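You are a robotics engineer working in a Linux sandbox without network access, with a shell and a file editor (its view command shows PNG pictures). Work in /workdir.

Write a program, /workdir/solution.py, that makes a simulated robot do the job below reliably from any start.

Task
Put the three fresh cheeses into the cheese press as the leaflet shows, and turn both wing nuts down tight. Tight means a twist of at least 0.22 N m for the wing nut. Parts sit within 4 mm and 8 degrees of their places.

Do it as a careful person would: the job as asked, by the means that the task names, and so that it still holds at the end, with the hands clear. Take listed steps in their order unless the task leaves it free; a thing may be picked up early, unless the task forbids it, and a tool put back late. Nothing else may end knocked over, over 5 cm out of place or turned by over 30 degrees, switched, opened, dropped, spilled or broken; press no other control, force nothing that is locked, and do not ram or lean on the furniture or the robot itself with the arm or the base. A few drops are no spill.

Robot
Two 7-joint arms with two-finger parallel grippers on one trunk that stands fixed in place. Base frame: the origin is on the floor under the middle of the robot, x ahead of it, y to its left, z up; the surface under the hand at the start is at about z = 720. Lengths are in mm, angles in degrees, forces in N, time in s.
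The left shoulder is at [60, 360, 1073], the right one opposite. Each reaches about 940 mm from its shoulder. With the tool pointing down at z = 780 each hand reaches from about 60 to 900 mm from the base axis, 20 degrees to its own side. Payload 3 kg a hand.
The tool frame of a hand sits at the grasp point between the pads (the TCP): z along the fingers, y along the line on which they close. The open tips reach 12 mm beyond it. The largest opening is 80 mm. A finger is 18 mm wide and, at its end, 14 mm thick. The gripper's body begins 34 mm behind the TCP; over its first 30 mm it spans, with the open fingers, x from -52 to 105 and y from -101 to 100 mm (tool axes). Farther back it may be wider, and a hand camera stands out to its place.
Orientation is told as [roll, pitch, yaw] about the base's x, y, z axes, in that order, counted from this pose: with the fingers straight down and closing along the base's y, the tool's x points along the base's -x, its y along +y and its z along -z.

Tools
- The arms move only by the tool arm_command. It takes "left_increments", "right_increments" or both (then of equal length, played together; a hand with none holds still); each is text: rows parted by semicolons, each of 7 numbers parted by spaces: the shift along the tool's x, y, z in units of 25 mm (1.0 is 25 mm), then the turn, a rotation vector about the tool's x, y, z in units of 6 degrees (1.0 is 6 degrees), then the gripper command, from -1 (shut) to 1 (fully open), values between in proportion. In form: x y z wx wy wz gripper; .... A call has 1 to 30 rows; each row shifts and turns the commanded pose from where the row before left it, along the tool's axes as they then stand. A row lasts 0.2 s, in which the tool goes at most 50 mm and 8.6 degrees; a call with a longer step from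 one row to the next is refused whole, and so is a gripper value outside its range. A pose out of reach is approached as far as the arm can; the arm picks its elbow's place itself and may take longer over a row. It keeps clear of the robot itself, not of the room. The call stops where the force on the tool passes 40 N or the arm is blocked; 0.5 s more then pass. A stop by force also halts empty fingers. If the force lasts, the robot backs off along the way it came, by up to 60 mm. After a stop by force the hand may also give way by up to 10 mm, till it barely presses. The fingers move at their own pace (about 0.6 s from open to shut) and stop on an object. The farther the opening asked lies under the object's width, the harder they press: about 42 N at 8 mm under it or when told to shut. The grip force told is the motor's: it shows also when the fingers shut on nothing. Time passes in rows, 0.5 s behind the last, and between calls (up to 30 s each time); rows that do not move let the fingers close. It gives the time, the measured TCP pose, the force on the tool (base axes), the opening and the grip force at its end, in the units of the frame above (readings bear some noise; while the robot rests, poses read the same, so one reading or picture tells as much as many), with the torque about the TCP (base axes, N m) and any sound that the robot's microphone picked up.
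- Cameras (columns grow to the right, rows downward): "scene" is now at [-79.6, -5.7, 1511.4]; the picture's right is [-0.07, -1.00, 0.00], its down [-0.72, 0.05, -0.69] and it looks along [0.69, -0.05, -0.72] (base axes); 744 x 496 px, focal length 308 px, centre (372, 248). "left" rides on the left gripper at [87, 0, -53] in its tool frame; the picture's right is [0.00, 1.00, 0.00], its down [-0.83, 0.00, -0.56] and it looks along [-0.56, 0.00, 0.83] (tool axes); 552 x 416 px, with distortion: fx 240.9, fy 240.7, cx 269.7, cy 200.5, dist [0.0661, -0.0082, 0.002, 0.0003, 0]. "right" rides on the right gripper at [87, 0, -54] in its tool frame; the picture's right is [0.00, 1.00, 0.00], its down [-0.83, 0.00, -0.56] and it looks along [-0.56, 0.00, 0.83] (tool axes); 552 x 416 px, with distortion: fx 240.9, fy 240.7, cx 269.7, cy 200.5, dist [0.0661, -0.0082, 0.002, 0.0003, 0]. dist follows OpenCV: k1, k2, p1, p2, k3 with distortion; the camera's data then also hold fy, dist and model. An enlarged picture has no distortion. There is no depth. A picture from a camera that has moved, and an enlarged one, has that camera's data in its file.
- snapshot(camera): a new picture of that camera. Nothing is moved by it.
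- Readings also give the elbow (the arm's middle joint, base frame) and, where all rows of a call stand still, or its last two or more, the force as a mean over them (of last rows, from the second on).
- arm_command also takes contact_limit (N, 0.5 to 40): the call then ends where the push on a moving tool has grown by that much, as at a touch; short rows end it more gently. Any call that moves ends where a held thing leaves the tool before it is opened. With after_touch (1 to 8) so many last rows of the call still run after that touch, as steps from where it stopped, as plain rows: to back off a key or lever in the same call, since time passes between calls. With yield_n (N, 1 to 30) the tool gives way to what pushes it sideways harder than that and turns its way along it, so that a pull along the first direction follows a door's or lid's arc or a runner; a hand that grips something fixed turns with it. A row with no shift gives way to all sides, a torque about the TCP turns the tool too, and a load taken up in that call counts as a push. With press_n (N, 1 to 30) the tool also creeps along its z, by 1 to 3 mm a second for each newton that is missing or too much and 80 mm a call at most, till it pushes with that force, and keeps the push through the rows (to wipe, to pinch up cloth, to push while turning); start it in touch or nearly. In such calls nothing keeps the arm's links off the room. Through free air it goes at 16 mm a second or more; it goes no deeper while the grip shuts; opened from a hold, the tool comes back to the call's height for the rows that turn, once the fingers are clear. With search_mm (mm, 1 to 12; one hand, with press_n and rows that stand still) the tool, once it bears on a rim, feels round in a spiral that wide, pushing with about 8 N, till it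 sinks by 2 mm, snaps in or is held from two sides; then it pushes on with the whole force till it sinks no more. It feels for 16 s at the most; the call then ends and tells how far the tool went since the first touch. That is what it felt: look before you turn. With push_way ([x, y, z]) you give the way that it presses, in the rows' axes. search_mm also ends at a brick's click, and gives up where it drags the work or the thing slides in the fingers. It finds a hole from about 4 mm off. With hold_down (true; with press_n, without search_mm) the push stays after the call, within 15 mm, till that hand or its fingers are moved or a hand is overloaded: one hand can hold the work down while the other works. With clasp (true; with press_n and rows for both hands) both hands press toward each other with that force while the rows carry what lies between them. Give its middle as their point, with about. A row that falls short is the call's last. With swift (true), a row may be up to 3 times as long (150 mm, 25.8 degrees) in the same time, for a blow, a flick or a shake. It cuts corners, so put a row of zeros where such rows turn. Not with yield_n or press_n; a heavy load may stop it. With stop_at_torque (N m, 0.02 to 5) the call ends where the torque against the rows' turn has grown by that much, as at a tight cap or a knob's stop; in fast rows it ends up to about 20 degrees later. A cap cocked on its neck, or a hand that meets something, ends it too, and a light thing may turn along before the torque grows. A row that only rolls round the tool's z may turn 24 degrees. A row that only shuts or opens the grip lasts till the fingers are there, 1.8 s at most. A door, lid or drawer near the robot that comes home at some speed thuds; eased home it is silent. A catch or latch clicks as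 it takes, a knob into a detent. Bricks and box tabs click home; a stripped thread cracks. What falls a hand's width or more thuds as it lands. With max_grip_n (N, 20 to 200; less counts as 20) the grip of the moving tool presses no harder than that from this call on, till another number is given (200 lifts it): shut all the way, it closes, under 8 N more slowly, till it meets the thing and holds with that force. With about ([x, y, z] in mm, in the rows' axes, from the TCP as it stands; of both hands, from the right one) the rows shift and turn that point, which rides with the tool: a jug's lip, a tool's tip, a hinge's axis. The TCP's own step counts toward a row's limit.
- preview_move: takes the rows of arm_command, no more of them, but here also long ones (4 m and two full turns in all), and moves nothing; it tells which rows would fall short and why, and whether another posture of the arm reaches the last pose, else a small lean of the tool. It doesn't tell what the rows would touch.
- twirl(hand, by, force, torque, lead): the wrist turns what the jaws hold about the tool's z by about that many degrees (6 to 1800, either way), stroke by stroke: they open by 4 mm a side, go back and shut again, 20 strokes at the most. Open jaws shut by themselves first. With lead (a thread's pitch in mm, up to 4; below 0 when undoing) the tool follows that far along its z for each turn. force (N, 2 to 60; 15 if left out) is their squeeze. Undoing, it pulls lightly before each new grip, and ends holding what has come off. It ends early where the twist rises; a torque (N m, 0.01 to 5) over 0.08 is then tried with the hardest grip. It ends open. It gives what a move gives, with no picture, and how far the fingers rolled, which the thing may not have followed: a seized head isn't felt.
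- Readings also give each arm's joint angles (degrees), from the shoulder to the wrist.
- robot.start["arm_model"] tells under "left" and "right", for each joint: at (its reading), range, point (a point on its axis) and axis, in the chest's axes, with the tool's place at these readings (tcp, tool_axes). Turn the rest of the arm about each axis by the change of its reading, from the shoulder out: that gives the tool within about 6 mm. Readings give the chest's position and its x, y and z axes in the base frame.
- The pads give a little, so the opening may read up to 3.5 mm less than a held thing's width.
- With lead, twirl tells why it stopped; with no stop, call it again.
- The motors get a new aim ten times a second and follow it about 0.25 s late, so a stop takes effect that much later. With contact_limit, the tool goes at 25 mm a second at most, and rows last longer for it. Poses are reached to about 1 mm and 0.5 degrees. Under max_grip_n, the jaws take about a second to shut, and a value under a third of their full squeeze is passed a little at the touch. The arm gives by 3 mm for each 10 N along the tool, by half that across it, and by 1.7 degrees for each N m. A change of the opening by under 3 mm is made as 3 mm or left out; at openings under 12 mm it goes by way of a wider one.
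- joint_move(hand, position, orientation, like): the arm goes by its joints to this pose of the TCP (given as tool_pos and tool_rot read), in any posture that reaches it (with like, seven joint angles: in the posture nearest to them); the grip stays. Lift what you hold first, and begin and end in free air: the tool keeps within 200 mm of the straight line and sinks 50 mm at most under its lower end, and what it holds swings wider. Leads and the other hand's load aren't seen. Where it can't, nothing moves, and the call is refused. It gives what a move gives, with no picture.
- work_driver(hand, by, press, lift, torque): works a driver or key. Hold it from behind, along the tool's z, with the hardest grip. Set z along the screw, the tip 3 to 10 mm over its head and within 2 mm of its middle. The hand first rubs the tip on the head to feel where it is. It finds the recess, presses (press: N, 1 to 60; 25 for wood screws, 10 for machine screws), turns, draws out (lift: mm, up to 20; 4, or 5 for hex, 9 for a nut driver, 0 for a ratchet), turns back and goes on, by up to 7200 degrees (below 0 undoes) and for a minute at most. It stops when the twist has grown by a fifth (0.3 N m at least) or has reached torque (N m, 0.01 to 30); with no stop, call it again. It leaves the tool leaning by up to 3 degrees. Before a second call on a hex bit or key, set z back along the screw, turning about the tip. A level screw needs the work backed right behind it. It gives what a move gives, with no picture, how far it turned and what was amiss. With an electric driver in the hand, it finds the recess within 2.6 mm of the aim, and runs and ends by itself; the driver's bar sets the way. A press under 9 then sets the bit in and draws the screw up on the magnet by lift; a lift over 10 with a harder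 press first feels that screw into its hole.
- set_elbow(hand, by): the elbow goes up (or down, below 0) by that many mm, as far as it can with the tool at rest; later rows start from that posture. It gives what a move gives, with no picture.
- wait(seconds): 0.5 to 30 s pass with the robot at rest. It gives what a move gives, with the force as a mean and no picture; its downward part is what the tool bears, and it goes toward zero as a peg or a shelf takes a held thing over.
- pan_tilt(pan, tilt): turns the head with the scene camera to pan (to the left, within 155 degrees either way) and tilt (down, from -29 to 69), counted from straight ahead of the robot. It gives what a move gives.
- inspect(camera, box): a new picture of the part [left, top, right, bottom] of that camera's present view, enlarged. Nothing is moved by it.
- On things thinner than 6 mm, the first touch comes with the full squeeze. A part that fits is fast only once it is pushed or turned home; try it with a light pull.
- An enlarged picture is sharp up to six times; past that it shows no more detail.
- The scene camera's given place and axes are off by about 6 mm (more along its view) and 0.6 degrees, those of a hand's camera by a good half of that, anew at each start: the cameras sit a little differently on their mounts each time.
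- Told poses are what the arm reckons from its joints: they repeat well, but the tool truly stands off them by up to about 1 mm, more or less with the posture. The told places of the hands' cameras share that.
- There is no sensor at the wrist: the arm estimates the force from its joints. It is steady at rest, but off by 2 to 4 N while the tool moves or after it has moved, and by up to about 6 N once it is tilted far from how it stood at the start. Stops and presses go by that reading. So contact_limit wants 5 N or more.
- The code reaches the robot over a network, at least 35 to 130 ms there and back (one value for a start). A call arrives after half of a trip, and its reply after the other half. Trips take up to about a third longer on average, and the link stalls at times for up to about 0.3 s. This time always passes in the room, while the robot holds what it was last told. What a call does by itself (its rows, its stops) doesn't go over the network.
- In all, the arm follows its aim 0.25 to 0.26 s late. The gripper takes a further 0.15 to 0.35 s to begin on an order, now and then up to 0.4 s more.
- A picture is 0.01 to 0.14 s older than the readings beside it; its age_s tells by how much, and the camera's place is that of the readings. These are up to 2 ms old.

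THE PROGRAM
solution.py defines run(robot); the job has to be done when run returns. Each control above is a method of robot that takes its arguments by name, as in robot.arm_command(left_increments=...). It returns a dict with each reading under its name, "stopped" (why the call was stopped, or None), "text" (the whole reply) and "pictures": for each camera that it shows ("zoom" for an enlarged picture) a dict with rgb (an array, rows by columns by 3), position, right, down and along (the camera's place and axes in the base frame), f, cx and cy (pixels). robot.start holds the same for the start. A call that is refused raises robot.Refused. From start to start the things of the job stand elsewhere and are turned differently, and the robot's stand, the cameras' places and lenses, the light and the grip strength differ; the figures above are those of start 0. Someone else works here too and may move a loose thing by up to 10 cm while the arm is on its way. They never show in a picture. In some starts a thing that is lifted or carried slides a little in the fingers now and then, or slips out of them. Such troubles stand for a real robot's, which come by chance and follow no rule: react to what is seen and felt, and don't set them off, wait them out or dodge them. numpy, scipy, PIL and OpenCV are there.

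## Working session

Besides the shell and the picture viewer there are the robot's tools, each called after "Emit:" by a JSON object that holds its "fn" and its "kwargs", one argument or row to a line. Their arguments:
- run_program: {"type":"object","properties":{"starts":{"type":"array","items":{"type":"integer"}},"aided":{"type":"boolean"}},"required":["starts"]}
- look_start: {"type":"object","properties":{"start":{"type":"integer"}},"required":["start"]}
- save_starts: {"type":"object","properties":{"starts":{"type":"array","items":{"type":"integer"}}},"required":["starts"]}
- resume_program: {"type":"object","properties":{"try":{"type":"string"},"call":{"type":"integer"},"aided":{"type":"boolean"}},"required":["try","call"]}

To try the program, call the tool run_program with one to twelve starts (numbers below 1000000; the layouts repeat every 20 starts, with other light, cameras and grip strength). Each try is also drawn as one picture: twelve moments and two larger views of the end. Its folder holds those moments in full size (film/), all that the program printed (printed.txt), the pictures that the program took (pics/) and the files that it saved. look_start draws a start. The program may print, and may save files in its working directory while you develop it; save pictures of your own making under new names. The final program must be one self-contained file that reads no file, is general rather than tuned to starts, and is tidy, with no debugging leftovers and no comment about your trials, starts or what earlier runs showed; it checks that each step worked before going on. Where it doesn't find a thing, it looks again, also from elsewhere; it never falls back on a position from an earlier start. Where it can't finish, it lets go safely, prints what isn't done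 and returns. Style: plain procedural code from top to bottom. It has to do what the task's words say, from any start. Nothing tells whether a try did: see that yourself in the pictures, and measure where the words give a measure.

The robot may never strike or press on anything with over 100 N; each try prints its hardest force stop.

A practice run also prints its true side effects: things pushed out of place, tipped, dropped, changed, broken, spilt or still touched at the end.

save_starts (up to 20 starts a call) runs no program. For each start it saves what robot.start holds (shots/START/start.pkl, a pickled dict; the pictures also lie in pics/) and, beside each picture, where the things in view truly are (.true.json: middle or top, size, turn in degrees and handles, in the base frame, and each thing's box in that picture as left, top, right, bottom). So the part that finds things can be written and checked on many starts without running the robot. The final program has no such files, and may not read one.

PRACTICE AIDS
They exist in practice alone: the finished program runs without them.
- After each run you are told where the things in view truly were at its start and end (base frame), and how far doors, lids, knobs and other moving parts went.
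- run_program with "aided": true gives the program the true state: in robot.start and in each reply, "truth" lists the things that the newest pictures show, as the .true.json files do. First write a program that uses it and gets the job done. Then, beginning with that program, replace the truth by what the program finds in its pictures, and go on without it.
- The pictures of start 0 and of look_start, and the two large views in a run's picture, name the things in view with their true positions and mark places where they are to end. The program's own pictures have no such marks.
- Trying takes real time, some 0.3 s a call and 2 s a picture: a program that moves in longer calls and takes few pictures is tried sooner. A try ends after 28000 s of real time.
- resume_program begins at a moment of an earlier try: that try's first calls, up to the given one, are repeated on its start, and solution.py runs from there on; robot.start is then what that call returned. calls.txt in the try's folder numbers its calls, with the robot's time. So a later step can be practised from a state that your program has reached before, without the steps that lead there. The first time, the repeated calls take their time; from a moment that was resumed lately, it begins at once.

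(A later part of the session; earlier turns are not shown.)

```bash
cd /workdir; ls; wc -l src/*; cat src/p6_handle.py
```

```text
a.png
all.txt
b.png
bak
c.png
dev
m_scene.png
mk.sh
pics
res.sh
runs
shots
solution.py
src
start0
    85 src/dbg.py
    17 src/e_a.py
    16 src/e_b.py
    23 src/e_c.py
    23 src/e_data.py
    45 src/e_g.py
    33 src/e_m.py
    10 src/e_n.py
     4 src/e_r.py
    47 src/e_t.py
    83 src/p1_geometry.py
   225 src/p2_shapes.py
   265 src/p3_motion.py
   276 src/p4_vision.py
   302 src/p5_find.py
   381 src/p6_handle.py
   177 src/p7_steps.py
   151 src/p8_nuts.py
    79 src/p9_main.py
  2242 total


# ---------------------------------------------------------------- choosing a grip
# A hold is the tool's pose in the frame of a part. A place is a seat on a base thing.

OPEN_BY, LET_GO_BY, STAND_OFF = 15, 10, 70
ACROSS = turn(-90 * Z) @ DOWN
HUB = turn(-22.5 * Z) @ shift(15 * Z) @ DOWN


def make_place(base, offset, entry=0.0, floor=0.0, spin_step=15):
    """Above the seat, the part first meets the base at entry, and the fingers have to stay over floor."""
    return SimpleNamespace(base=base, offset=offset, entry=entry, floor=floor, spin_step=spin_step)


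def seat(place):
    return place.base.pose @ place.offset


def cheapest_first(options):
    return sorted((option for option in options if np.isfinite(option[0])), key=lambda option: option[0])


def both_ways(*angles):
    return sorted({side * angle for angle in angles for side in (1, -1)})


def tip_holds(nut, skew, tilt):
    """The best few holds across the wings' tips from one direction: the pads cover both tips and clear the ground."""
    frame = shift(14 * Z) @ turn(skew * Z) @ turn(tilt * X) @ ACROSS
    tips = 14 * Z + np.outer((1, -1), (21, np.clip(skew / 4, -WING_HALF, WING_HALF), 0))
    swing, found = 180 - lean(nut.pose @ frame), []
    for x, z in product(both_ways(0, 2.5, 5, 7), np.arange(1, 11, 0.6)) if swing < STEEPEST else ():
        hold = frame @ shift((-x, 0, -z))
        along, _, deep = apply(inv(hold), tips).T
        margin = np.min([10.5 - abs(along), deep + 6, 12 - deep])
        if margin > 1 and gaps_around(apply(nut.pose @ hold, hand_skin(40 + OPEN_BY)[0]), [nut]).min() > 0.4:
            found.append((abs(skew) * (swing + 4) / 250 + 3 * np.exp(-margin / 2), hold, 40))
    return cheapest_first(found)[:12:3]


def nut_holds(nut):
    """Holds across the hub from its foot, across the wings' tips, on the hub's faces, and on one wing."""
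    found = [(2.0, turn(tilt * Y) @ shift(4 * Z) @ DOWN, 18) for tilt in both_ways(160, 180)]
    up = nut.pose[2, :3]
    roll = np.clip(wrap(heading(up) - 90, 180), -24, 24) * (40 < lean(nut.pose) < 140)
    for skew in {round(roll), round(roll / 2)}:
        for tilt in both_ways(0, 20, 35, 45, 55, 67, 78, 90, 115, 135, 160, 180):
            found += tip_holds(nut, skew, tilt)
    for face, roll, skew in product((90, -90), both_ways(0, 10, 15, 20, 25), both_ways(0, 4, 8, 12, 16)):
        frame = shift(5.5 * Z) @ turn(roll * Z) @ turn((face + skew) * X) @ DOWN
        found += [(0.7 + abs(roll) / 25 + abs(skew) / 12, frame @ shift(-max(14.6, 13.9 + abs(roll) / 9) * Z), 11)]
    for end, tilt in product((1, -1), (-20, 0, 20, 40, 60, 90, 120)):
        frame = shift((16 * end, 0, 16 - max(tilt, 0) / 25)) @ turn(end * tilt * Y) @ DOWN
        found += [(1.0, frame @ shift((-3 * end * (tilt > 100), 0, -8)), 2 * WING_HALF)]
    return [option for option in found if up @ option[1][:3, 2] < -0.45]


def holds(thing, final):
    """The ways to hold a part, as (drawback, hold, width): those that bring it to its seat, or all."""
    if thing.kind == "nut":
        return [(0, HUB, 17)] if final else nut_holds(thing)
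    if thing.kind == "beam":
        ways = product(both_ways(0, 47, 100, 120, 135), both_ways(0, 6, 12, 18), (5.5, 14.5))
        return [(abs(slant) / 10 + abs(y) / 120 + up / 5, shift((0, y, 9)) @ turn(slant * Y) @ shift(up * Z) @ ACROSS,
                 32 + abs(slant) // 6) for y, slant, up in ([(47, 0, 5.5)] if final else ways)]
    width, heights = {"mould": (60, (52, 40)), "cheese": (51, (37, 27)), "follower": (24, (35, 28))}[thing.kind]
    ways = [(height, tilt, width) for height in heights for tilt in (0, 12, 25, 40, 55)]
    if not final:
        ways += [(heights[1], tilt, width) for tilt in (70, 90)]
        ways += [(15 if thing.kind == "mould" else 5, tilt, 2 * GIRTH[thing.kind]) for tilt in (115, 135, 160)]
    return [(tilt / 80 + 0.8 * (height < heights[0]), shift(height * Z) @ turn(tip * Y) @ DOWN, width)
            for height, tilt, width in ways for tip in both_ways(tilt)]


def release_pose(place, hold, width):
    """Where the tool lets go of a part: as near to its seat as the fingers get."""
    pose = seat(place) @ hold
    lowest = apply(pose, hand_skin(round(width + LET_GO_BY))[0])[:, 2].min() - seat(place)[2, 3]
    return shift(max(0, place.floor - lowest) * Z) @ pose


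def put_cost(hand, place, hold, width, ignore):
    """The cost of the pose in which a part is let go; it is higher where something blocks the camera's sight."""
    pose = release_pose(place, hold, width)
    cost = pose_cost(hand, pose, width + LET_GO_BY, ignore) + abs(wrap(lean(place.offset), 90)) / 25
    if np.isfinite(cost) and place.base.kind != "board":
        sight = apply(pose, np.linspace(0.4, 0.9, 9)[:, None] * world.mount[hand][:3, 3])
        cost += 1.5 * np.exp(-max(0, gaps_around(sight, ignore).min()) / 8)
    return cost


def ways_to_put(hand, hold, width, places, ignore=()):
    """(cost, place, hold) for each way to bring a part with this hold to one of the places."""
    spun = [(place, turn(spin * Z) @ hold) for place in places for spin in range(0, 360, place.spin_step)]
    return cheapest_first((put_cost(hand, place, hold, width, ignore), place, hold) for place, hold in spun)


def ways_to_pick(hand, thing, hold, width):
    if thing.kind == "nut":
        spun = [hold, hold @ turn(180 * Z)]
    else:
        spun = [turn(spin * Z) @ hold for spin in range(0, 360, 180 if thing.kind == "beam" else 15)]
    return cheapest_first((pose_cost(hand, thing.pose @ hold, width + OPEN_BY, [thing]), hold) for hold in spun)


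def clear_approach(hand, thing, hold, width):
    """Whether the fingers have room on their way to a part, and to close on it."""
    pose = thing.pose @ hold
    return (gaps_around(apply(pose, hand_skin(round(width))[0]), [thing]).min() > -1
            and all(np.isfinite(pose_cost(hand, pose @ shift(-back * Z), width + OPEN_BY, [thing]))
                    for back in np.linspace(15, STAND_OFF, 4)))


def choose(things, places):
    """The easiest (hand, thing, hold, width) with which one of the things gets to one of the places, or None."""
    starts, options = [], []
    for thing in things if places else ():
        for (drawback, hold, width), hand in product(holds(thing, places[0].base.kind != "board"), HANDS):
            starts += [(drawback + cost, hand, thing, spun, width)
                       for cost, spun in ways_to_pick(hand, thing, hold, width)[:3]]
    for cost, hand, thing, hold, width in cheapest_first(starts)[:300]:
        if len(options) < 16 and clear_approach(hand, thing, hold, width):
            options = cheapest_first(options + [
                (cost + more, release_pose(place, last, width), hand, thing, hold, width)
                for more, place, last in ways_to_put(hand, hold, width, places, [thing])[:1]])
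    for _, release, hand, thing, hold, width in options:
        pose = thing.pose @ hold
        park(OTHER[hand])
        if in_reach(hand, [shift(120 * Z) @ pose, pose, shift(120 * Z) @ release, release]):
            return hand, thing, hold, width
    return None


# ---------------------------------------------------------------- picking and putting

def squeeze_gently(hand, width):
    """Holds a cheese with a few newtons, so that it keeps no dent."""
    asked = width - 1.4
    for attempt in range(3):
        if attempt:
            set_jaws(hand, width + 4)
        set_jaws(hand, asked)
        squeeze = command("wait", seconds=0.8)[hand + "_finger_force"]
        if squeeze > 2.8:
            break
        asked -= (4 - squeeze) / 4.5


def grip(hand, thing, width):
    """Shuts the fingers on a part, and notes how it then sits between them."""
    if thing.kind == "cheese":
        squeeze_gently(hand, width)
    else:
        set_jaws(hand, 0, 35)
        command("wait", seconds=0.8)
    if abs(opening(hand) - width) > 6 or not squeezing(hand):
        set_jaws(hand, width + OPEN_BY)
        move(hand, tool(hand) @ shift(-STAND_OFF * Z), 12)
        lose(thing, f"the fingers have missed the {thing.kind}")
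    grasp = inv(tool(hand)) @ thing.pose
    if abs(grasp[1, 2]) < 0.1:
        grasp = turn_about(apply(grasp, HEIGHT[thing.kind] / 2 * Z),
                           turn_between(grasp[:3, 2], unit(grasp[:3, 2] * (1, 0, 1)))) @ grasp
        grasp[1, 3] = 0
    thing.hand, thing.grasp = hand, grasp


def fit_load(hand, views):
    """Measures how the held part sits in the fingers."""
    load, frame, fits = load_of(hand), tool(hand), []
    loose = load.kind == "nut" and abs(load.grasp[1, 1]) < 0.8
    spread = (2, 1, 2, 6, 6, 6) if loose else (2, 0.3, 2, 0.5, 4, 0.5)
    slips = [*product((0, 5, -5, 10, 16, 22), (0, 10, -10)), *product((0, 7, 14), both_ways(25, 40, 55, 70, 85))]
    for sag, swing in slips:
        start = frame @ turn(swing * Y) @ inv(frame) @ shift(-sag * Z) @ frame @ load.grasp
        if abs(swing) > 10:
            start, _ = refine(load.kind, start, views, np.multiply(spread, 2), [load], COARSE, frame)
        fits.append(refine(load.kind, start, views, spread, [load], axes=frame))
        if fits[0][1] > 0.6 or abs(swing) > 10 and best(fits)[1] > 0.55:
            break
    pose, score = max(fits, key=lambda fit: fit[1] - min(norm((fit[0] - load.pose)[:3, 3]), 20) / 100)
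    if score > 0.45:
        load.pose, load.grasp = pose, inv(frame) @ pose
    return score


def look_at_load(hand):
    load = load_of(hand)
    if load.kind == "beam":
        views = [picture_of(hand, apply(tool(hand), (x, 0, -4)), radius) for x, radius in ((80, 16), (30, 200))]
    else:
        views = [picture_of(hand, middle(load.kind, load.pose) - 10 * Z, RADIUS[load.kind] + 15)]
    return views[0], fit_load(hand, views)


def still_fits(hand, thing, hold):
    """Looks at a part from where the hand stands; returns whether the hold is still good for it."""
    expected = thing.pose @ hold
    examine(thing, [picture_of(hand, middle(thing.kind, thing.pose), RADIUS[thing.kind] + 20)])
    change = inv(expected) @ thing.pose @ hold
    return (norm(change[:3, 3]) < 10 and norm(turn_of(change)) < 8
            and np.isfinite(pose_cost(hand, thing.pose @ hold, opening(hand), [thing], -0.7)))


def reach_for(hand, thing, pose):
    """Brings the open fingers around a part; for a wing tip on the ground, they feel their way down."""
    lowered = apply(shift(-2 * Z) @ pose, hand_skin(round(opening(hand)))[0])
    grazing = thing.kind == "nut" and opening(hand) > 45 and gaps_around(lowered, [thing]).min() < 0
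    pose = shift(3 * grazing * Z) @ pose
    settle(hand, pose @ shift(-25 * Z))
    if move(hand, pose, 2.5, contact_limit=6):
        if norm((tool(hand) - pose)[:3, 3]) > 3.5:
            move(hand, pose @ shift(-STAND_OFF * Z), 15)
            lose(thing, f"the fingers meet something on their way to the {thing.kind}")
        move(hand, shift(0.6 * Z) @ tool(hand))
    if grazing:
        move(hand, shift(-5.5 * Z) @ pose, 0.8, contact_limit=6)


def pick(things, places):
    """Lifts the thing that is easiest to bring to one of the places; returns the hand, or None if none is."""
    for _ in range(4):
        choice = choose(things, places)
        if choice is None:
            return None
        hand, thing, hold, width = choice
        set_jaws(hand, width + OPEN_BY)
        travel(hand, thing.pose @ hold @ shift(-STAND_OFF * Z))
        if still_fits(hand, thing, hold):
            move(hand, thing.pose @ hold @ shift(-26 * Z), 15)
            if still_fits(hand, thing, hold):
                break
            move(hand, tool(hand) @ shift((26 - STAND_OFF) * Z), 15)
    else:
        raise Trouble(f"the {thing.kind} is seen differently at each look")
    reach_for(hand, thing, thing.pose @ hold)
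    grip(hand, thing, width)
    move(hand, shift(25 * Z) @ tool(hand), 8)
    check_load(hand)
    look_at_load(hand)
    return hand


def fit_base(base, view):
    """Corrects the place of the bed or a mould by a close picture."""
    starts = [base.pose, slide(base.kind, [base.pose], view, 8)[0][1]]
    pose, score = best(refine(base.kind, start, [view], level(2, 0.05), [base]) for start in starts)
    if score < 0.2:
        raise Trouble(f"the {base.kind} is not where it was")
    if score > 0.6 or score > 0.45 and norm((pose - base.pose)[:3, 3]) < 2.5:
        base.pose = pose


def fit_rods(views, spread):
    """Corrects the place of the bed by close pictures of its rods; returns whether they show them well."""
    bed = the("bed")
    starts = [bed.pose] + [shift(2.5 * bearing(way)) @ bed.pose for way in range(0, 360, 60)]
    fits = [refine("rods", start, views, spread, [bed]) for start in starts]
    pose, score = fits[0] if fits[0][1] > 0.55 else best(fits)
    if score > 0.5:
        move_bed(shift((bed.pose - pose)[2, 3] * Z) @ pose)
    return score > 0.5


def line_up(hand, place, hold):
    """Holds the part just over its place; returns the pose in which to let go of it."""
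    load = load_of(hand)
    spin = hold @ load.grasp

    def poses():
        held = spin @ inv(load.grasp)
        return shift((place.entry + 9) * Z) @ seat(place) @ held, release_pose(place, held, opening(hand))

    if place.base.kind == "bed" and load.kind == "beam":
        travel(hand, shift(place.base.pose[:3, :3] @ (-40, 0, -26)) @ poses()[0])
        views = [picture_of(hand, apply(place.base.pose, (0, y, ROD_TOP - 8)), 14) for y in RODS]
        if not fit_rods(views, (2, 2, 1, 0.001, 0.001, 0.5)):
            raise Trouble("the rods are not where they were")
        move(hand, shift(28 * Z) @ tool(hand), 10)
    if place.base.kind == "bed" and load.kind == "nut":
        travel(hand, shift(14 * Z) @ poses()[0])
        if not fit_rods([picture_of(hand, apply(seat(place), place.entry * Z), 25)], level(2, 0.001)):
            raise Trouble("the rod is not where it was")
    travel(hand, poses()[0])
    for _ in range(3):
        view, score = look_at_load(hand)
        if norm(turn_of(inv(tool(hand)) @ poses()[0])) > 25 or score < 0.35 and place.base.kind != "board":
            raise Trouble(f"the {load.kind} has shifted in the fingers")
        if place.base.kind == "board":
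            return poses()[1]
        if load.kind in ("beam", "nut"):
            fit_rods([view], level(1, 0.001))
        else:
            fit_base(place.base, view)
        hover, release = poses()
        change = inv(tool(hand)) @ hover
        settle(hand, hover)
        if norm(change[:3, 3]) < 2 and norm(turn_of(change)) < 2:
            break
    return release


def let_go(hand):
    load_of(hand).hand = None
    set_jaws(hand, min(80, opening(hand) + LET_GO_BY))
    command("wait", seconds=0.5)
    move(hand, shift(60 * Z) @ tool(hand), 12)


def way_to(hand, places):
    """The easiest (place, hold) that the arm reaches with what it holds, or None."""
    for _, place, hold in ways_to_put(hand, inv(load_of(hand).grasp), opening(hand), places)[:12]:
        hover = shift((place.entry + 9) * Z) @ seat(place) @ hold
        if in_reach(hand, route(hand, hover) + [release_pose(place, hold, opening(hand))]):
            return place, hold
    return None


def put(hand, places):
    """Lowers the held part onto the easiest of the places and lets go; returns whether it has."""
    load = load_of(hand)
    for _ in range(3):
        way = way_to(hand, places)
        if way is None:
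            break
        release = line_up(hand, *way)
        hover, expected = tool(hand), release @ load.grasp
        move(hand, release, 2.5, contact_limit=7)
        check_load(hand)
        if way[0].base.kind != "board":
            look_at_load(hand)
        if way[0].base.kind == "board" or load.pose[2, 3] - expected[2, 3] < 3.5:
            let_go(hand)
            load.pose = respin(load.kind, seat(way[0]), load.pose)
            return True
        move(hand, hover, 5)
    return False


def free_spots(thing):
    """The best few free spots, in the board's frame: roomy ones that both hands reach."""
    board, spots = the("board"), []
    rows = (-160,) if thing.kind == "beam" else (-150, -70, 0, 70) if thing.kind == "nut" else (-70, -35, 0, 35, 70)
    foot = (fixed_edges("beam") if thing.kind == "beam" else ring(30, 0))[:, :3] * (1, 1, 0)
    for x, y in product(rows, range(-380, 381, 20)):
        offset = shift((x, y, 0 if x < -140 else 12 if x < 20 and y < -130 else 10))
        pose = board.pose @ offset
        points = apply(pose, foot + 6 * Z)
        room = gaps_around(points + 12 * Z, [thing, board])[1:].min(initial=40)
        if gaps_around(points, [thing]).min() > 3 and room > 12 and norm((pose - thing.pose)[:2, 3]) > 15:
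            far = max(norm(pose[:2, 3] - SHOULDER[hand][:2]) for hand in HANDS)
            spots.append((far / 5 - min(room, 40), offset))
    return [offset for _, offset in cheapest_first(spots)[:12:4]]


def standing_places(thing):
    """Free places for a part to stand; it may be set down a little tipped, and then drops onto its foot."""
    board, spots = the("board"), free_spots(thing)
    if thing.kind == "beam":
        return [make_place(board, spot, floor=2, spin_step=180) for spot in spots]
    girth, tips = GIRTH[thing.kind], (0, 12, 24) + (33,) * (thing.kind == "nut")
    return [make_place(board, spot @ shift(girth * np.sin(np.radians(tip)) * Z) @ turn(tip * Y), floor=2 - tip / 3)
            for spot, tip in product(spots, tips)]


def lying_places(thing, tips=(90, 120)):
    """Free places for a part to lie, tipped over toward the robot."""
    places, kind = [], thing.kind
    for spot, yaw, tip in product(free_spots(thing)[:2], (-120, -90, -60), tips if kind in PARTS else ()):
        tipped = turn(yaw * Z) @ turn(tip * X) @ shift(-HEIGHT[kind] / 3 * Z)
        lying = shift((-1 - apply(tipped, fixed_edges(kind)[:, :3])[:, 2].min()) * Z) @ tipped
        places.append(make_place(the("board"), spot @ lying, 0, 2 - lying[2, 3], 180 if kind == "nut" else 15))
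    return places


def places_aside(thing):
    """The places to set a part down in, from the best way for it to rest to the worst."""
    yield standing_places(thing)
    yield lying_places(thing)
    yield lying_places(thing, (180,))
```

```bash
cd /workdir; cat src/p7_steps.py src/p8_nuts.py src/p9_main.py
```

```text
# ---------------------------------------------------------------- the steps of the leaflet

def beyond_reach(bed):
    """By how much the farther rod stands too far for a hand that points straight down."""
    rods = [apply(bed, y * Y) for y in RODS]
    return max(norm((rod - SHOULDER[nearer_hand(rod)])[:2]) for rod in rods) - 785


def clear_beam_away():
    """Lays the beam in front of the board, while there is still room for the hand between it and the press."""
    beam = the("beam")
    if gap_to(the("bed"), beam.pose[:3, 3]) < 105:
        hand = pick([beam], standing_places(beam))
        if hand:
            set_aside(hand)


def draw_bed_near():
    """Slides the empty bed a little on its board, if a rod is out of reach."""
    bed = the("bed")
    if beyond_reach(bed.pose) < 3:
        return
    rim = np.vstack([outline([(48, 148, z), (-48, 148, z), (-48, -148, z), (48, -148, z)], 5) for z in (8, 20, 32)])
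    options = []
    for x, y, yaw in product(range(0, -41, -5), range(-30, 31, 10), range(-10, 11, 2)):
        goal = shift((x, y, 0)) @ bed.pose @ turn(yaw * Z)
        way = norm((goal - world.bed_start)[:2, 3])
        if way < 42 and gaps_around(apply(goal, rim[:, :3]), [bed]).min() > 5:
            options.append((max(beyond_reach(goal), -10) + way / 6 + abs(yaw) / 3, goal))
    grips = cheapest_first((pose_cost(hand, bed.pose @ hold, 30), hand, hold) for hand in HANDS
                           for hold in (shift((-39.5, 0, BED_TOP + 8)) @ turn(yaw * Z) @ DOWN for yaw in (90, -90)))
    if not options or not grips:
        raise Trouble("the bed cannot be drawn within reach")
    goal, (_, hand, hold) = cheapest_first(options)[0][1], grips[0]
    park(OTHER[hand])
    set_jaws(hand, 30)
    travel(hand, shift(30 * Z) @ bed.pose @ hold)
    fit_base(bed, picture_of(hand, apply(bed.pose, BED_TOP * Z), 70))
    move(hand, bed.pose @ hold, 4, contact_limit=8)
    set_jaws(hand, 0)
    move(hand, goal @ inv(bed.pose) @ tool(hand), 2.5)
    set_jaws(hand, 28)
    move(hand, shift(60 * Z) @ tool(hand), 12)
    bed.pose = goal
    find_bed_again()


def place_for(kind, y):
    """The seat of a part, at the recess or the rod that lies y along the bed."""
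    bed = the("bed")
    if kind == "mould":
        return make_place(bed, shift((0, y, RECESS_FLOOR)), BED_TOP - RECESS_FLOOR)
    if kind == "beam":
        return make_place(bed, shift(BEAM_SEAT * Z), ROD_TOP - BEAM_SEAT, -20, 180)
    if kind == "nut":
        return make_place(bed, shift((0, y, NUT_SEAT)), ROD_TOP - NUT_SEAT)
    mould = min(things_of("mould", True), key=lambda mould: norm(mould.pose[:3, 3] - apply(bed.pose, y * Y)))
    height = SEAT[kind] - SEAT["mould"]
    return make_place(mould, shift(height * Z), HEIGHT["mould"] - height, HEIGHT["mould"] - height + 2.5)


def set_aside(hand):
    if not any(put(hand, places) for places in places_aside(load_of(hand))):
        raise Trouble(f"the {hand} hand finds no place for what it holds")


def awkwardness(part, point):
    """How hard a part would be to get at if it lay at a point: hemmed in, far off or near the table's edge."""
    others = [thing for thing in world.things if thing is not part and thing.kind != "board" and not thing.placed]
    hemmed = sum(max(0, 70 - gap_to(thing, np.append(point[:2], world.table + 20))) for thing in others)
    far = min(norm((point - SHOULDER[hand])[:2]) for hand in HANDS)
    return hemmed + max(0, far - 680) / 2 + 2 * max(0, -150 - apply(inv(world.middle), point)[0])


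def pushes(part, way, length):
    """(cost, hand, first pose) for the ways in which the shut fingertips can push a part along a direction."""
    centre, tips, found = middle(part.kind, part.pose), hand_skin(0)[0], []
    ground = apply(part.pose, fixed_edges(part.kind)[:, :3])[:, 2].min()
    swings = [0 * Z] + [swing * bearing(side) for swing in (15, 30, 45) for side in range(0, 360, 45)]
    for swing, yaw, aside in product(swings, range(0, 360, 45), (0, 10, -10)):
        pose = shift(centre + aside * np.cross(Z, way)) @ turn(swing) @ turn((heading(way) + yaw) * Z) @ DOWN
        pose = shift((ground + 3 - apply(pose, tips)[:, 2].min()) * Z) @ pose
        while (gap := gap_to(part, apply(pose, tips)).min()) < 5:
            pose = shift((gap - 7) * way) @ pose
        for hand in HANDS:
            cost = abs(aside) / 10 + max(0, -5 * pose[:3, 2] @ way)
            for step in (0 * Z, length * way, length / 2 * way, 35 * Z, 70 * Z):
                cost += pose_cost(hand, shift(step) @ pose, 0, [part]) if np.isfinite(cost) else 0
            found.append((cost, hand, pose))
    return cheapest_first(found)


def nudge(part, length=40):
    """Pushes a part that no grip gets at towards more room."""
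    points, centre = apply(part.pose, inner_points(part.kind)) + 2 * Z, middle(part.kind, part.pose)
    options = []
    for way in map(bearing, range(0, 360, 30)):
        if all(gaps_around(points + step * way, [part]).min() > 0 for step in range(10, length, 10)):
            drawback = awkwardness(part, centre + length * way)
            options += [(drawback + cost / 3, hand, pose, way) for cost, hand, pose in pushes(part, way, length)[:2]]
    for _, hand, pose, way in cheapest_first(options):
        park(OTHER[hand])
        if in_reach(hand, [shift(70 * Z) @ pose, pose, shift(length * way) @ pose]):
            set_jaws(hand, 0, 20)
            travel(hand, shift(35 * Z) @ pose)
            if not move(hand, pose, 4, contact_limit=7):
                move(hand, shift(length * way) @ pose, 3, contact_limit=8)
            move(hand, shift(60 * Z - 8 * way) @ tool(hand), 12)
            lose(part, f"no grip gets at the {part.kind}, so it was pushed into the open")


def fetch(kind, place):
    """Lifts a loose part with a hold that brings it to its place; one that has dropped on the press comes first.

    A part that lies awkwardly is first stood on a free spot, or at least laid there, and gripped anew.
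    """
    parts = [part for part in things_of(kind, False) if over_bed(part.pose[:3, 3])] or things_of(kind, False)
    if not parts:
        raise Trouble(f"no loose {kind} is left")
    plain = [part for part in parts if part.kind != "nut" and lean(part.pose) < 25]
    hand = pick(plain, [place])
    if hand:
        return hand
    part = min(parts, key=lambda part: lean(part.pose))
    for _ in range(6):
        if part.kind != "beam":
            study(part)
        hand = pick([part], [place])
        if hand:
            return hand
        hand = next(filter(None, (pick([part], places) for places in places_aside(part))), None)
        if hand is None:
            break
        set_aside(hand)
    nudge(part)
    raise Trouble(f"no {part.kind} can be brought to its place")


def on_seat(kind, pose, seated):
    x, y, z = (pose - seated)[:3, 3]
    return np.hypot(x, y) < 6 and abs(z) < 3.5 and lean(pose) < {"mould": 4, "beam": 3}.get(kind, 9)


def sits_right(hand, part):
    """Whether the pictures show a part on its seat; if not, it is taken to be where they show it."""
    kind, seated, centre = part.kind, part.pose, middle(part.kind, part.pose)
    views = [picture_of(hand, centre, RADIUS[kind] + 20)]
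    for side in (40, -40, None):
        raised = [shift(up * Z) @ seated for up in ((0,) if len(views) == 1 else range(0, 61, 6))]
        pose, score = best(refine(kind, start, views, (2, 2, 2, 4, 4, 4), [part]) for start in raised)
        if score > 0.4 and on_seat(kind, pose, seated):
            return True
        if side:
            way = Z + 0.5 * bearing(heading(SHOULDER[hand] - centre) + side)
            views.append(look(hand, centre, RADIUS[kind] + 30, 130 + RADIUS[kind], way))
    if score < 0.4:
        lose(part, f"the {kind} is not seen on its seat")
    part.pose = pose
    return False


def put_in(kind, y=0):
    """Brings a mould, a cheese, a follower or the beam to its seat, unless one has dropped into it."""
    place = place_for(kind, y)
    for part, recess in product(things_of(kind, False), RECESSES):
        part.placed |= on_seat(kind, part.pose, seat(place_for(kind, recess)))
    if any(norm((part.pose - seat(place))[:3, 3]) < 10 for part in things_of(kind, True)):
        return
    hand = fetch(kind, place)
    part = load_of(hand)
    if not put(hand, [place]):
        raise Trouble(f"the {kind} does not go down to its seat")
    part.placed = sits_right(hand, part)
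    if not part.placed:
        raise Trouble(f"the {kind} does not sit right")


# ---------------------------------------------------------------- screwing the wing nuts

PITCH, PAST_WINGS, LOOSE_HEIGHT = 1.25, 52, 1.2
TWIST = 0.5


def roll(hand, by, step=22.5, **options):
    """Turns the tool about its own axis, clockwise as seen from above; returns why it stopped early, or None."""
    count = max(1, int(np.ceil(abs(by) / step)))
    poses = [turn(by * row / count * Z) for row in range(count + 1)]
    return command("arm_command", **rows_along(hand, poses), **options)["stopped"]


def roll_left(hand, pose):
    """How far the wrist can still turn clockwise."""
    return attitude(hand, pose)[2] + WRIST_TRAVEL - 20


def wound_back(hand, pose, spin_step):
    """The pose, spun about its axis so that it leaves the wrist the most room to turn clockwise."""
    spun = [pose @ turn(spin * Z) for spin in range(0, 360, spin_step)]
    return max(spun, key=lambda pose: roll_left(hand, pose) * (roll_left(hand, pose) < 2 * WRIST_TRAVEL - 38))


def over_seat(nut):
    return apply(inv(the("bed").pose), nut.pose[:3, 3])[2] - NUT_SEAT


def on_rod(nut, place):
    return norm((nut.pose - seat(place))[:2, 3]) < 4 and -4 < over_seat(nut) < place.entry + 1


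def centre_on_rod(nut, place):
    spin = heading((inv(seat(place)) @ nut.pose)[:3, 0])
    nut.pose = seat(place) @ shift(over_seat(nut) * Z) @ turn(spin * Z)


def catch_thread(hand, place):
    """Sets the held nut on a rod and turns it until a light pull no longer lifts it; returns whether it is fast."""
    nut = load_of(hand)
    for _ in range(3):
        if not on_rod(nut, place):
            pose = wound_back(hand, seat(place) @ inv(nut.grasp), 10)
            move(hand, line_up(hand, place, inv(seat(place)) @ pose), 1.5, contact_limit=5)
        for _ in range(3):
            if over_seat(nut) > 9:
                roll(hand, 30, 6, press_n=4)
        if over_seat(nut) > 11:
            roll(hand, 0, press_n=8, search_mm=3)
        if over_seat(nut) < 11:
            roll(hand, roll_left(hand, tool(hand)), 15, press_n=4, stop_at_torque=TWIST)
        check_load(hand)
        if move(hand, shift(18 * Z) @ tool(hand), 1, contact_limit=6) and over_seat(nut) < 11:
            return True
    return False


def take_hub(hand, nut):
    """Opens past the wings, winds the wrist back and grips the nut's hub, with the fingers just behind its wings."""
    pose = wound_back(hand, nut.pose @ HUB, 180)
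    if opening(hand) < PAST_WINGS - 3:
        set_jaws(hand, PAST_WINGS)
    back = roll_left(hand, tool(hand)) - roll_left(hand, pose)
    if abs(back) > 8:
        roll(hand, back)
    move(hand, pose, 5, contact_limit=10)
    set_jaws(hand, 0, 35)
    if not squeezing(hand) or opening(hand) > 24:
        leave_nut(hand)
        raise Trouble("the fingers have missed the nut's hub")


def leave_nut(hand):
    set_jaws(hand, PAST_WINGS)
    move(hand, shift(50 * Z) @ tool(hand), 12)


def stroke(hand, nut, most, step, **options):
    """Grips a nut anew and turns it on; returns how far the hand went, and whether the twist stopped it."""
    take_hub(hand, nut)
    before = tool(hand)
    stopped = roll(hand, min(most, roll_left(hand, before)), step, stop_at_torque=TWIST, **options)
    turned = roll_left(hand, before) - roll_left(hand, tool(hand))
    followed = max(0, turned - 12) if stopped else turned
    nut.pose = nut.pose @ shift(-PITCH * followed / 360 * Z) @ turn(-followed * Z)
    return turned, bool(stopped)


def run_down(hand, nut):
    """Spins a nut down to just over the beam."""
    while over_seat(nut) > LOOSE_HEIGHT:
        if stroke(hand, nut, 180, 22.5, press_n=3)[1]:
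            break


def see_on_rod(hand, nut):
    """Brings the open hand over a nut on its rod, and measures how high the nut stands and how it is turned."""
    park(OTHER[hand])
    set_jaws(hand, PAST_WINGS)
    travel(hand, shift(40 * Z) @ wound_back(hand, nut.pose @ HUB, 180))
    view = picture_of(hand, middle("nut", nut.pose), 42)
    poses = [nut.pose @ turn(spin * Z) for spin in range(-90, 90, 10)]
    pose, score = best_fit("nut", poses, [view], 12, (2, 2, 1.5, 0.1, 0.1, 5), [nut])
    if score < 0.45:
        raise Trouble("the nut is not seen on its rod")
    nut.pose = pose


def start_nut(y):
    """Brings a nut onto a rod, unless one has dropped onto it, and spins it down."""
    place = place_for("nut", y)
    if any(on_rod(nut, place) for nut in things_of("nut", True)):
        return
    nut = next((nut for nut in things_of("nut", False) if on_rod(nut, place) and lean(nut.pose) < 20), None)
    if nut:
        hand = nearer_hand(nut.pose[:3, 3])
        centre_on_rod(nut, place)
        see_on_rod(hand, nut)
        take_hub(hand, nut)
        nut.hand, nut.grasp = hand, inv(tool(hand)) @ nut.pose
    else:
        hand = fetch("nut", place)
        nut = load_of(hand)
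    if not catch_thread(hand, place):
        raise Trouble("the nut does not take the thread")
    look_at_load(hand)
    move_bed(shift((nut.pose - seat(place))[:3, 3] * (1, 1, 0)) @ the("bed").pose)
    centre_on_rod(nut, place)
    nut.hand, nut.placed = None, True
    run_down(hand, nut)
    leave_nut(hand)


def tighten():
    """Turns the nuts down by turns, until neither gives way to the twist any more."""
    firm = 0
    for nut in sorted(things_of("nut"), key=lambda nut: nut.pose[1, 3]) * 10:
        hand = nearer_hand(nut.pose[:3, 3])
        see_on_rod(hand, nut)
        if over_seat(nut) > LOOSE_HEIGHT + 1:
            run_down(hand, nut)
        turned, stopped = stroke(hand, nut, 120, 4)
        firm = firm + 1 if stopped and turned < 24 and over_seat(nut) < 3 else 0
        if not stopped:
            stroke(hand, nut, 120, 4)
        leave_nut(hand)
        if firm == 2:
            return
    raise Trouble("the nuts do not come tight")


# ---------------------------------------------------------------- the job

def get_ready():
    for hand in HANDS:
        park(hand)
    for hand in HANDS:
        calibrate(hand)
    find_press()
    world.bed_start = the("bed").pose


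def find_parts():
    survey()
    if missing():
        raise Trouble(f"a {missing()[0]} is not in sight")


def recover(setbacks):
    """Empties the hands and looks for whatever has gone astray; after several setbacks, also for the press."""
    for hand in HANDS:
        if load_of(hand):
            check_load(hand)
            set_aside(hand)
    for hand in HANDS:
        park(hand)
        set_jaws(hand, 80)
    if things_of("leaflet"):
        if setbacks % 3 == 0:
            find_bed_again()
        if not things_of("beam"):
            find_beam(world.lost_at)
        for kind in missing():
            find_again(kind, world.lost_at)
        if missing():
            raise Trouble(f"a {missing()[0]} is not in sight")


def withdraw(hand):
    """Sets down what the hand still holds, and takes the hand clear of the press."""
    try:
        if load_of(hand):
            move(hand, shift((world.table + 10 - tool(hand)[2, 3]) * Z) @ tool(hand), 5, contact_limit=6)
            let_go(hand)
        park(hand)
    except Trouble as trouble:
        print(trouble)


def plan():
    """The steps of the job, as (name, action)."""
    steps = [("find the press", get_ready), ("find the parts", find_parts),
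             ("clear the beam away", clear_beam_away), ("draw the bed near", draw_bed_near)]
    steps += [(f"put the {where} {kind} in", partial(put_in, kind, y)) for kind in ("mould", "cheese", "follower")
              for where, y in (("right", RECESSES[0]), ("left", RECESSES[2]), ("middle", RECESSES[1]))]
    steps += [("put the beam on", partial(put_in, "beam"))]
    steps += [(f"start the {where} nut", partial(start_nut, y)) for where, y in zip(("right", "left"), RODS)]
    return steps + [("tighten the nuts", tighten)]


def run(robot):
    begin(robot)
    steps, setbacks = plan(), 0
    while steps and setbacks < 10:
        try:
            if setbacks:
                recover(setbacks)
            steps[0][1]()
            steps, setbacks = steps[1:], 0
        except Trouble as trouble:
            print(f"{steps[0][0]}: {trouble}")
            setbacks += 1
    for hand in HANDS:
        withdraw(hand)
    if steps:
        print("Not done: " + ", ".join(name for name, _ in steps))
    else:
        print("The press is filled and both nuts are tight.")
```

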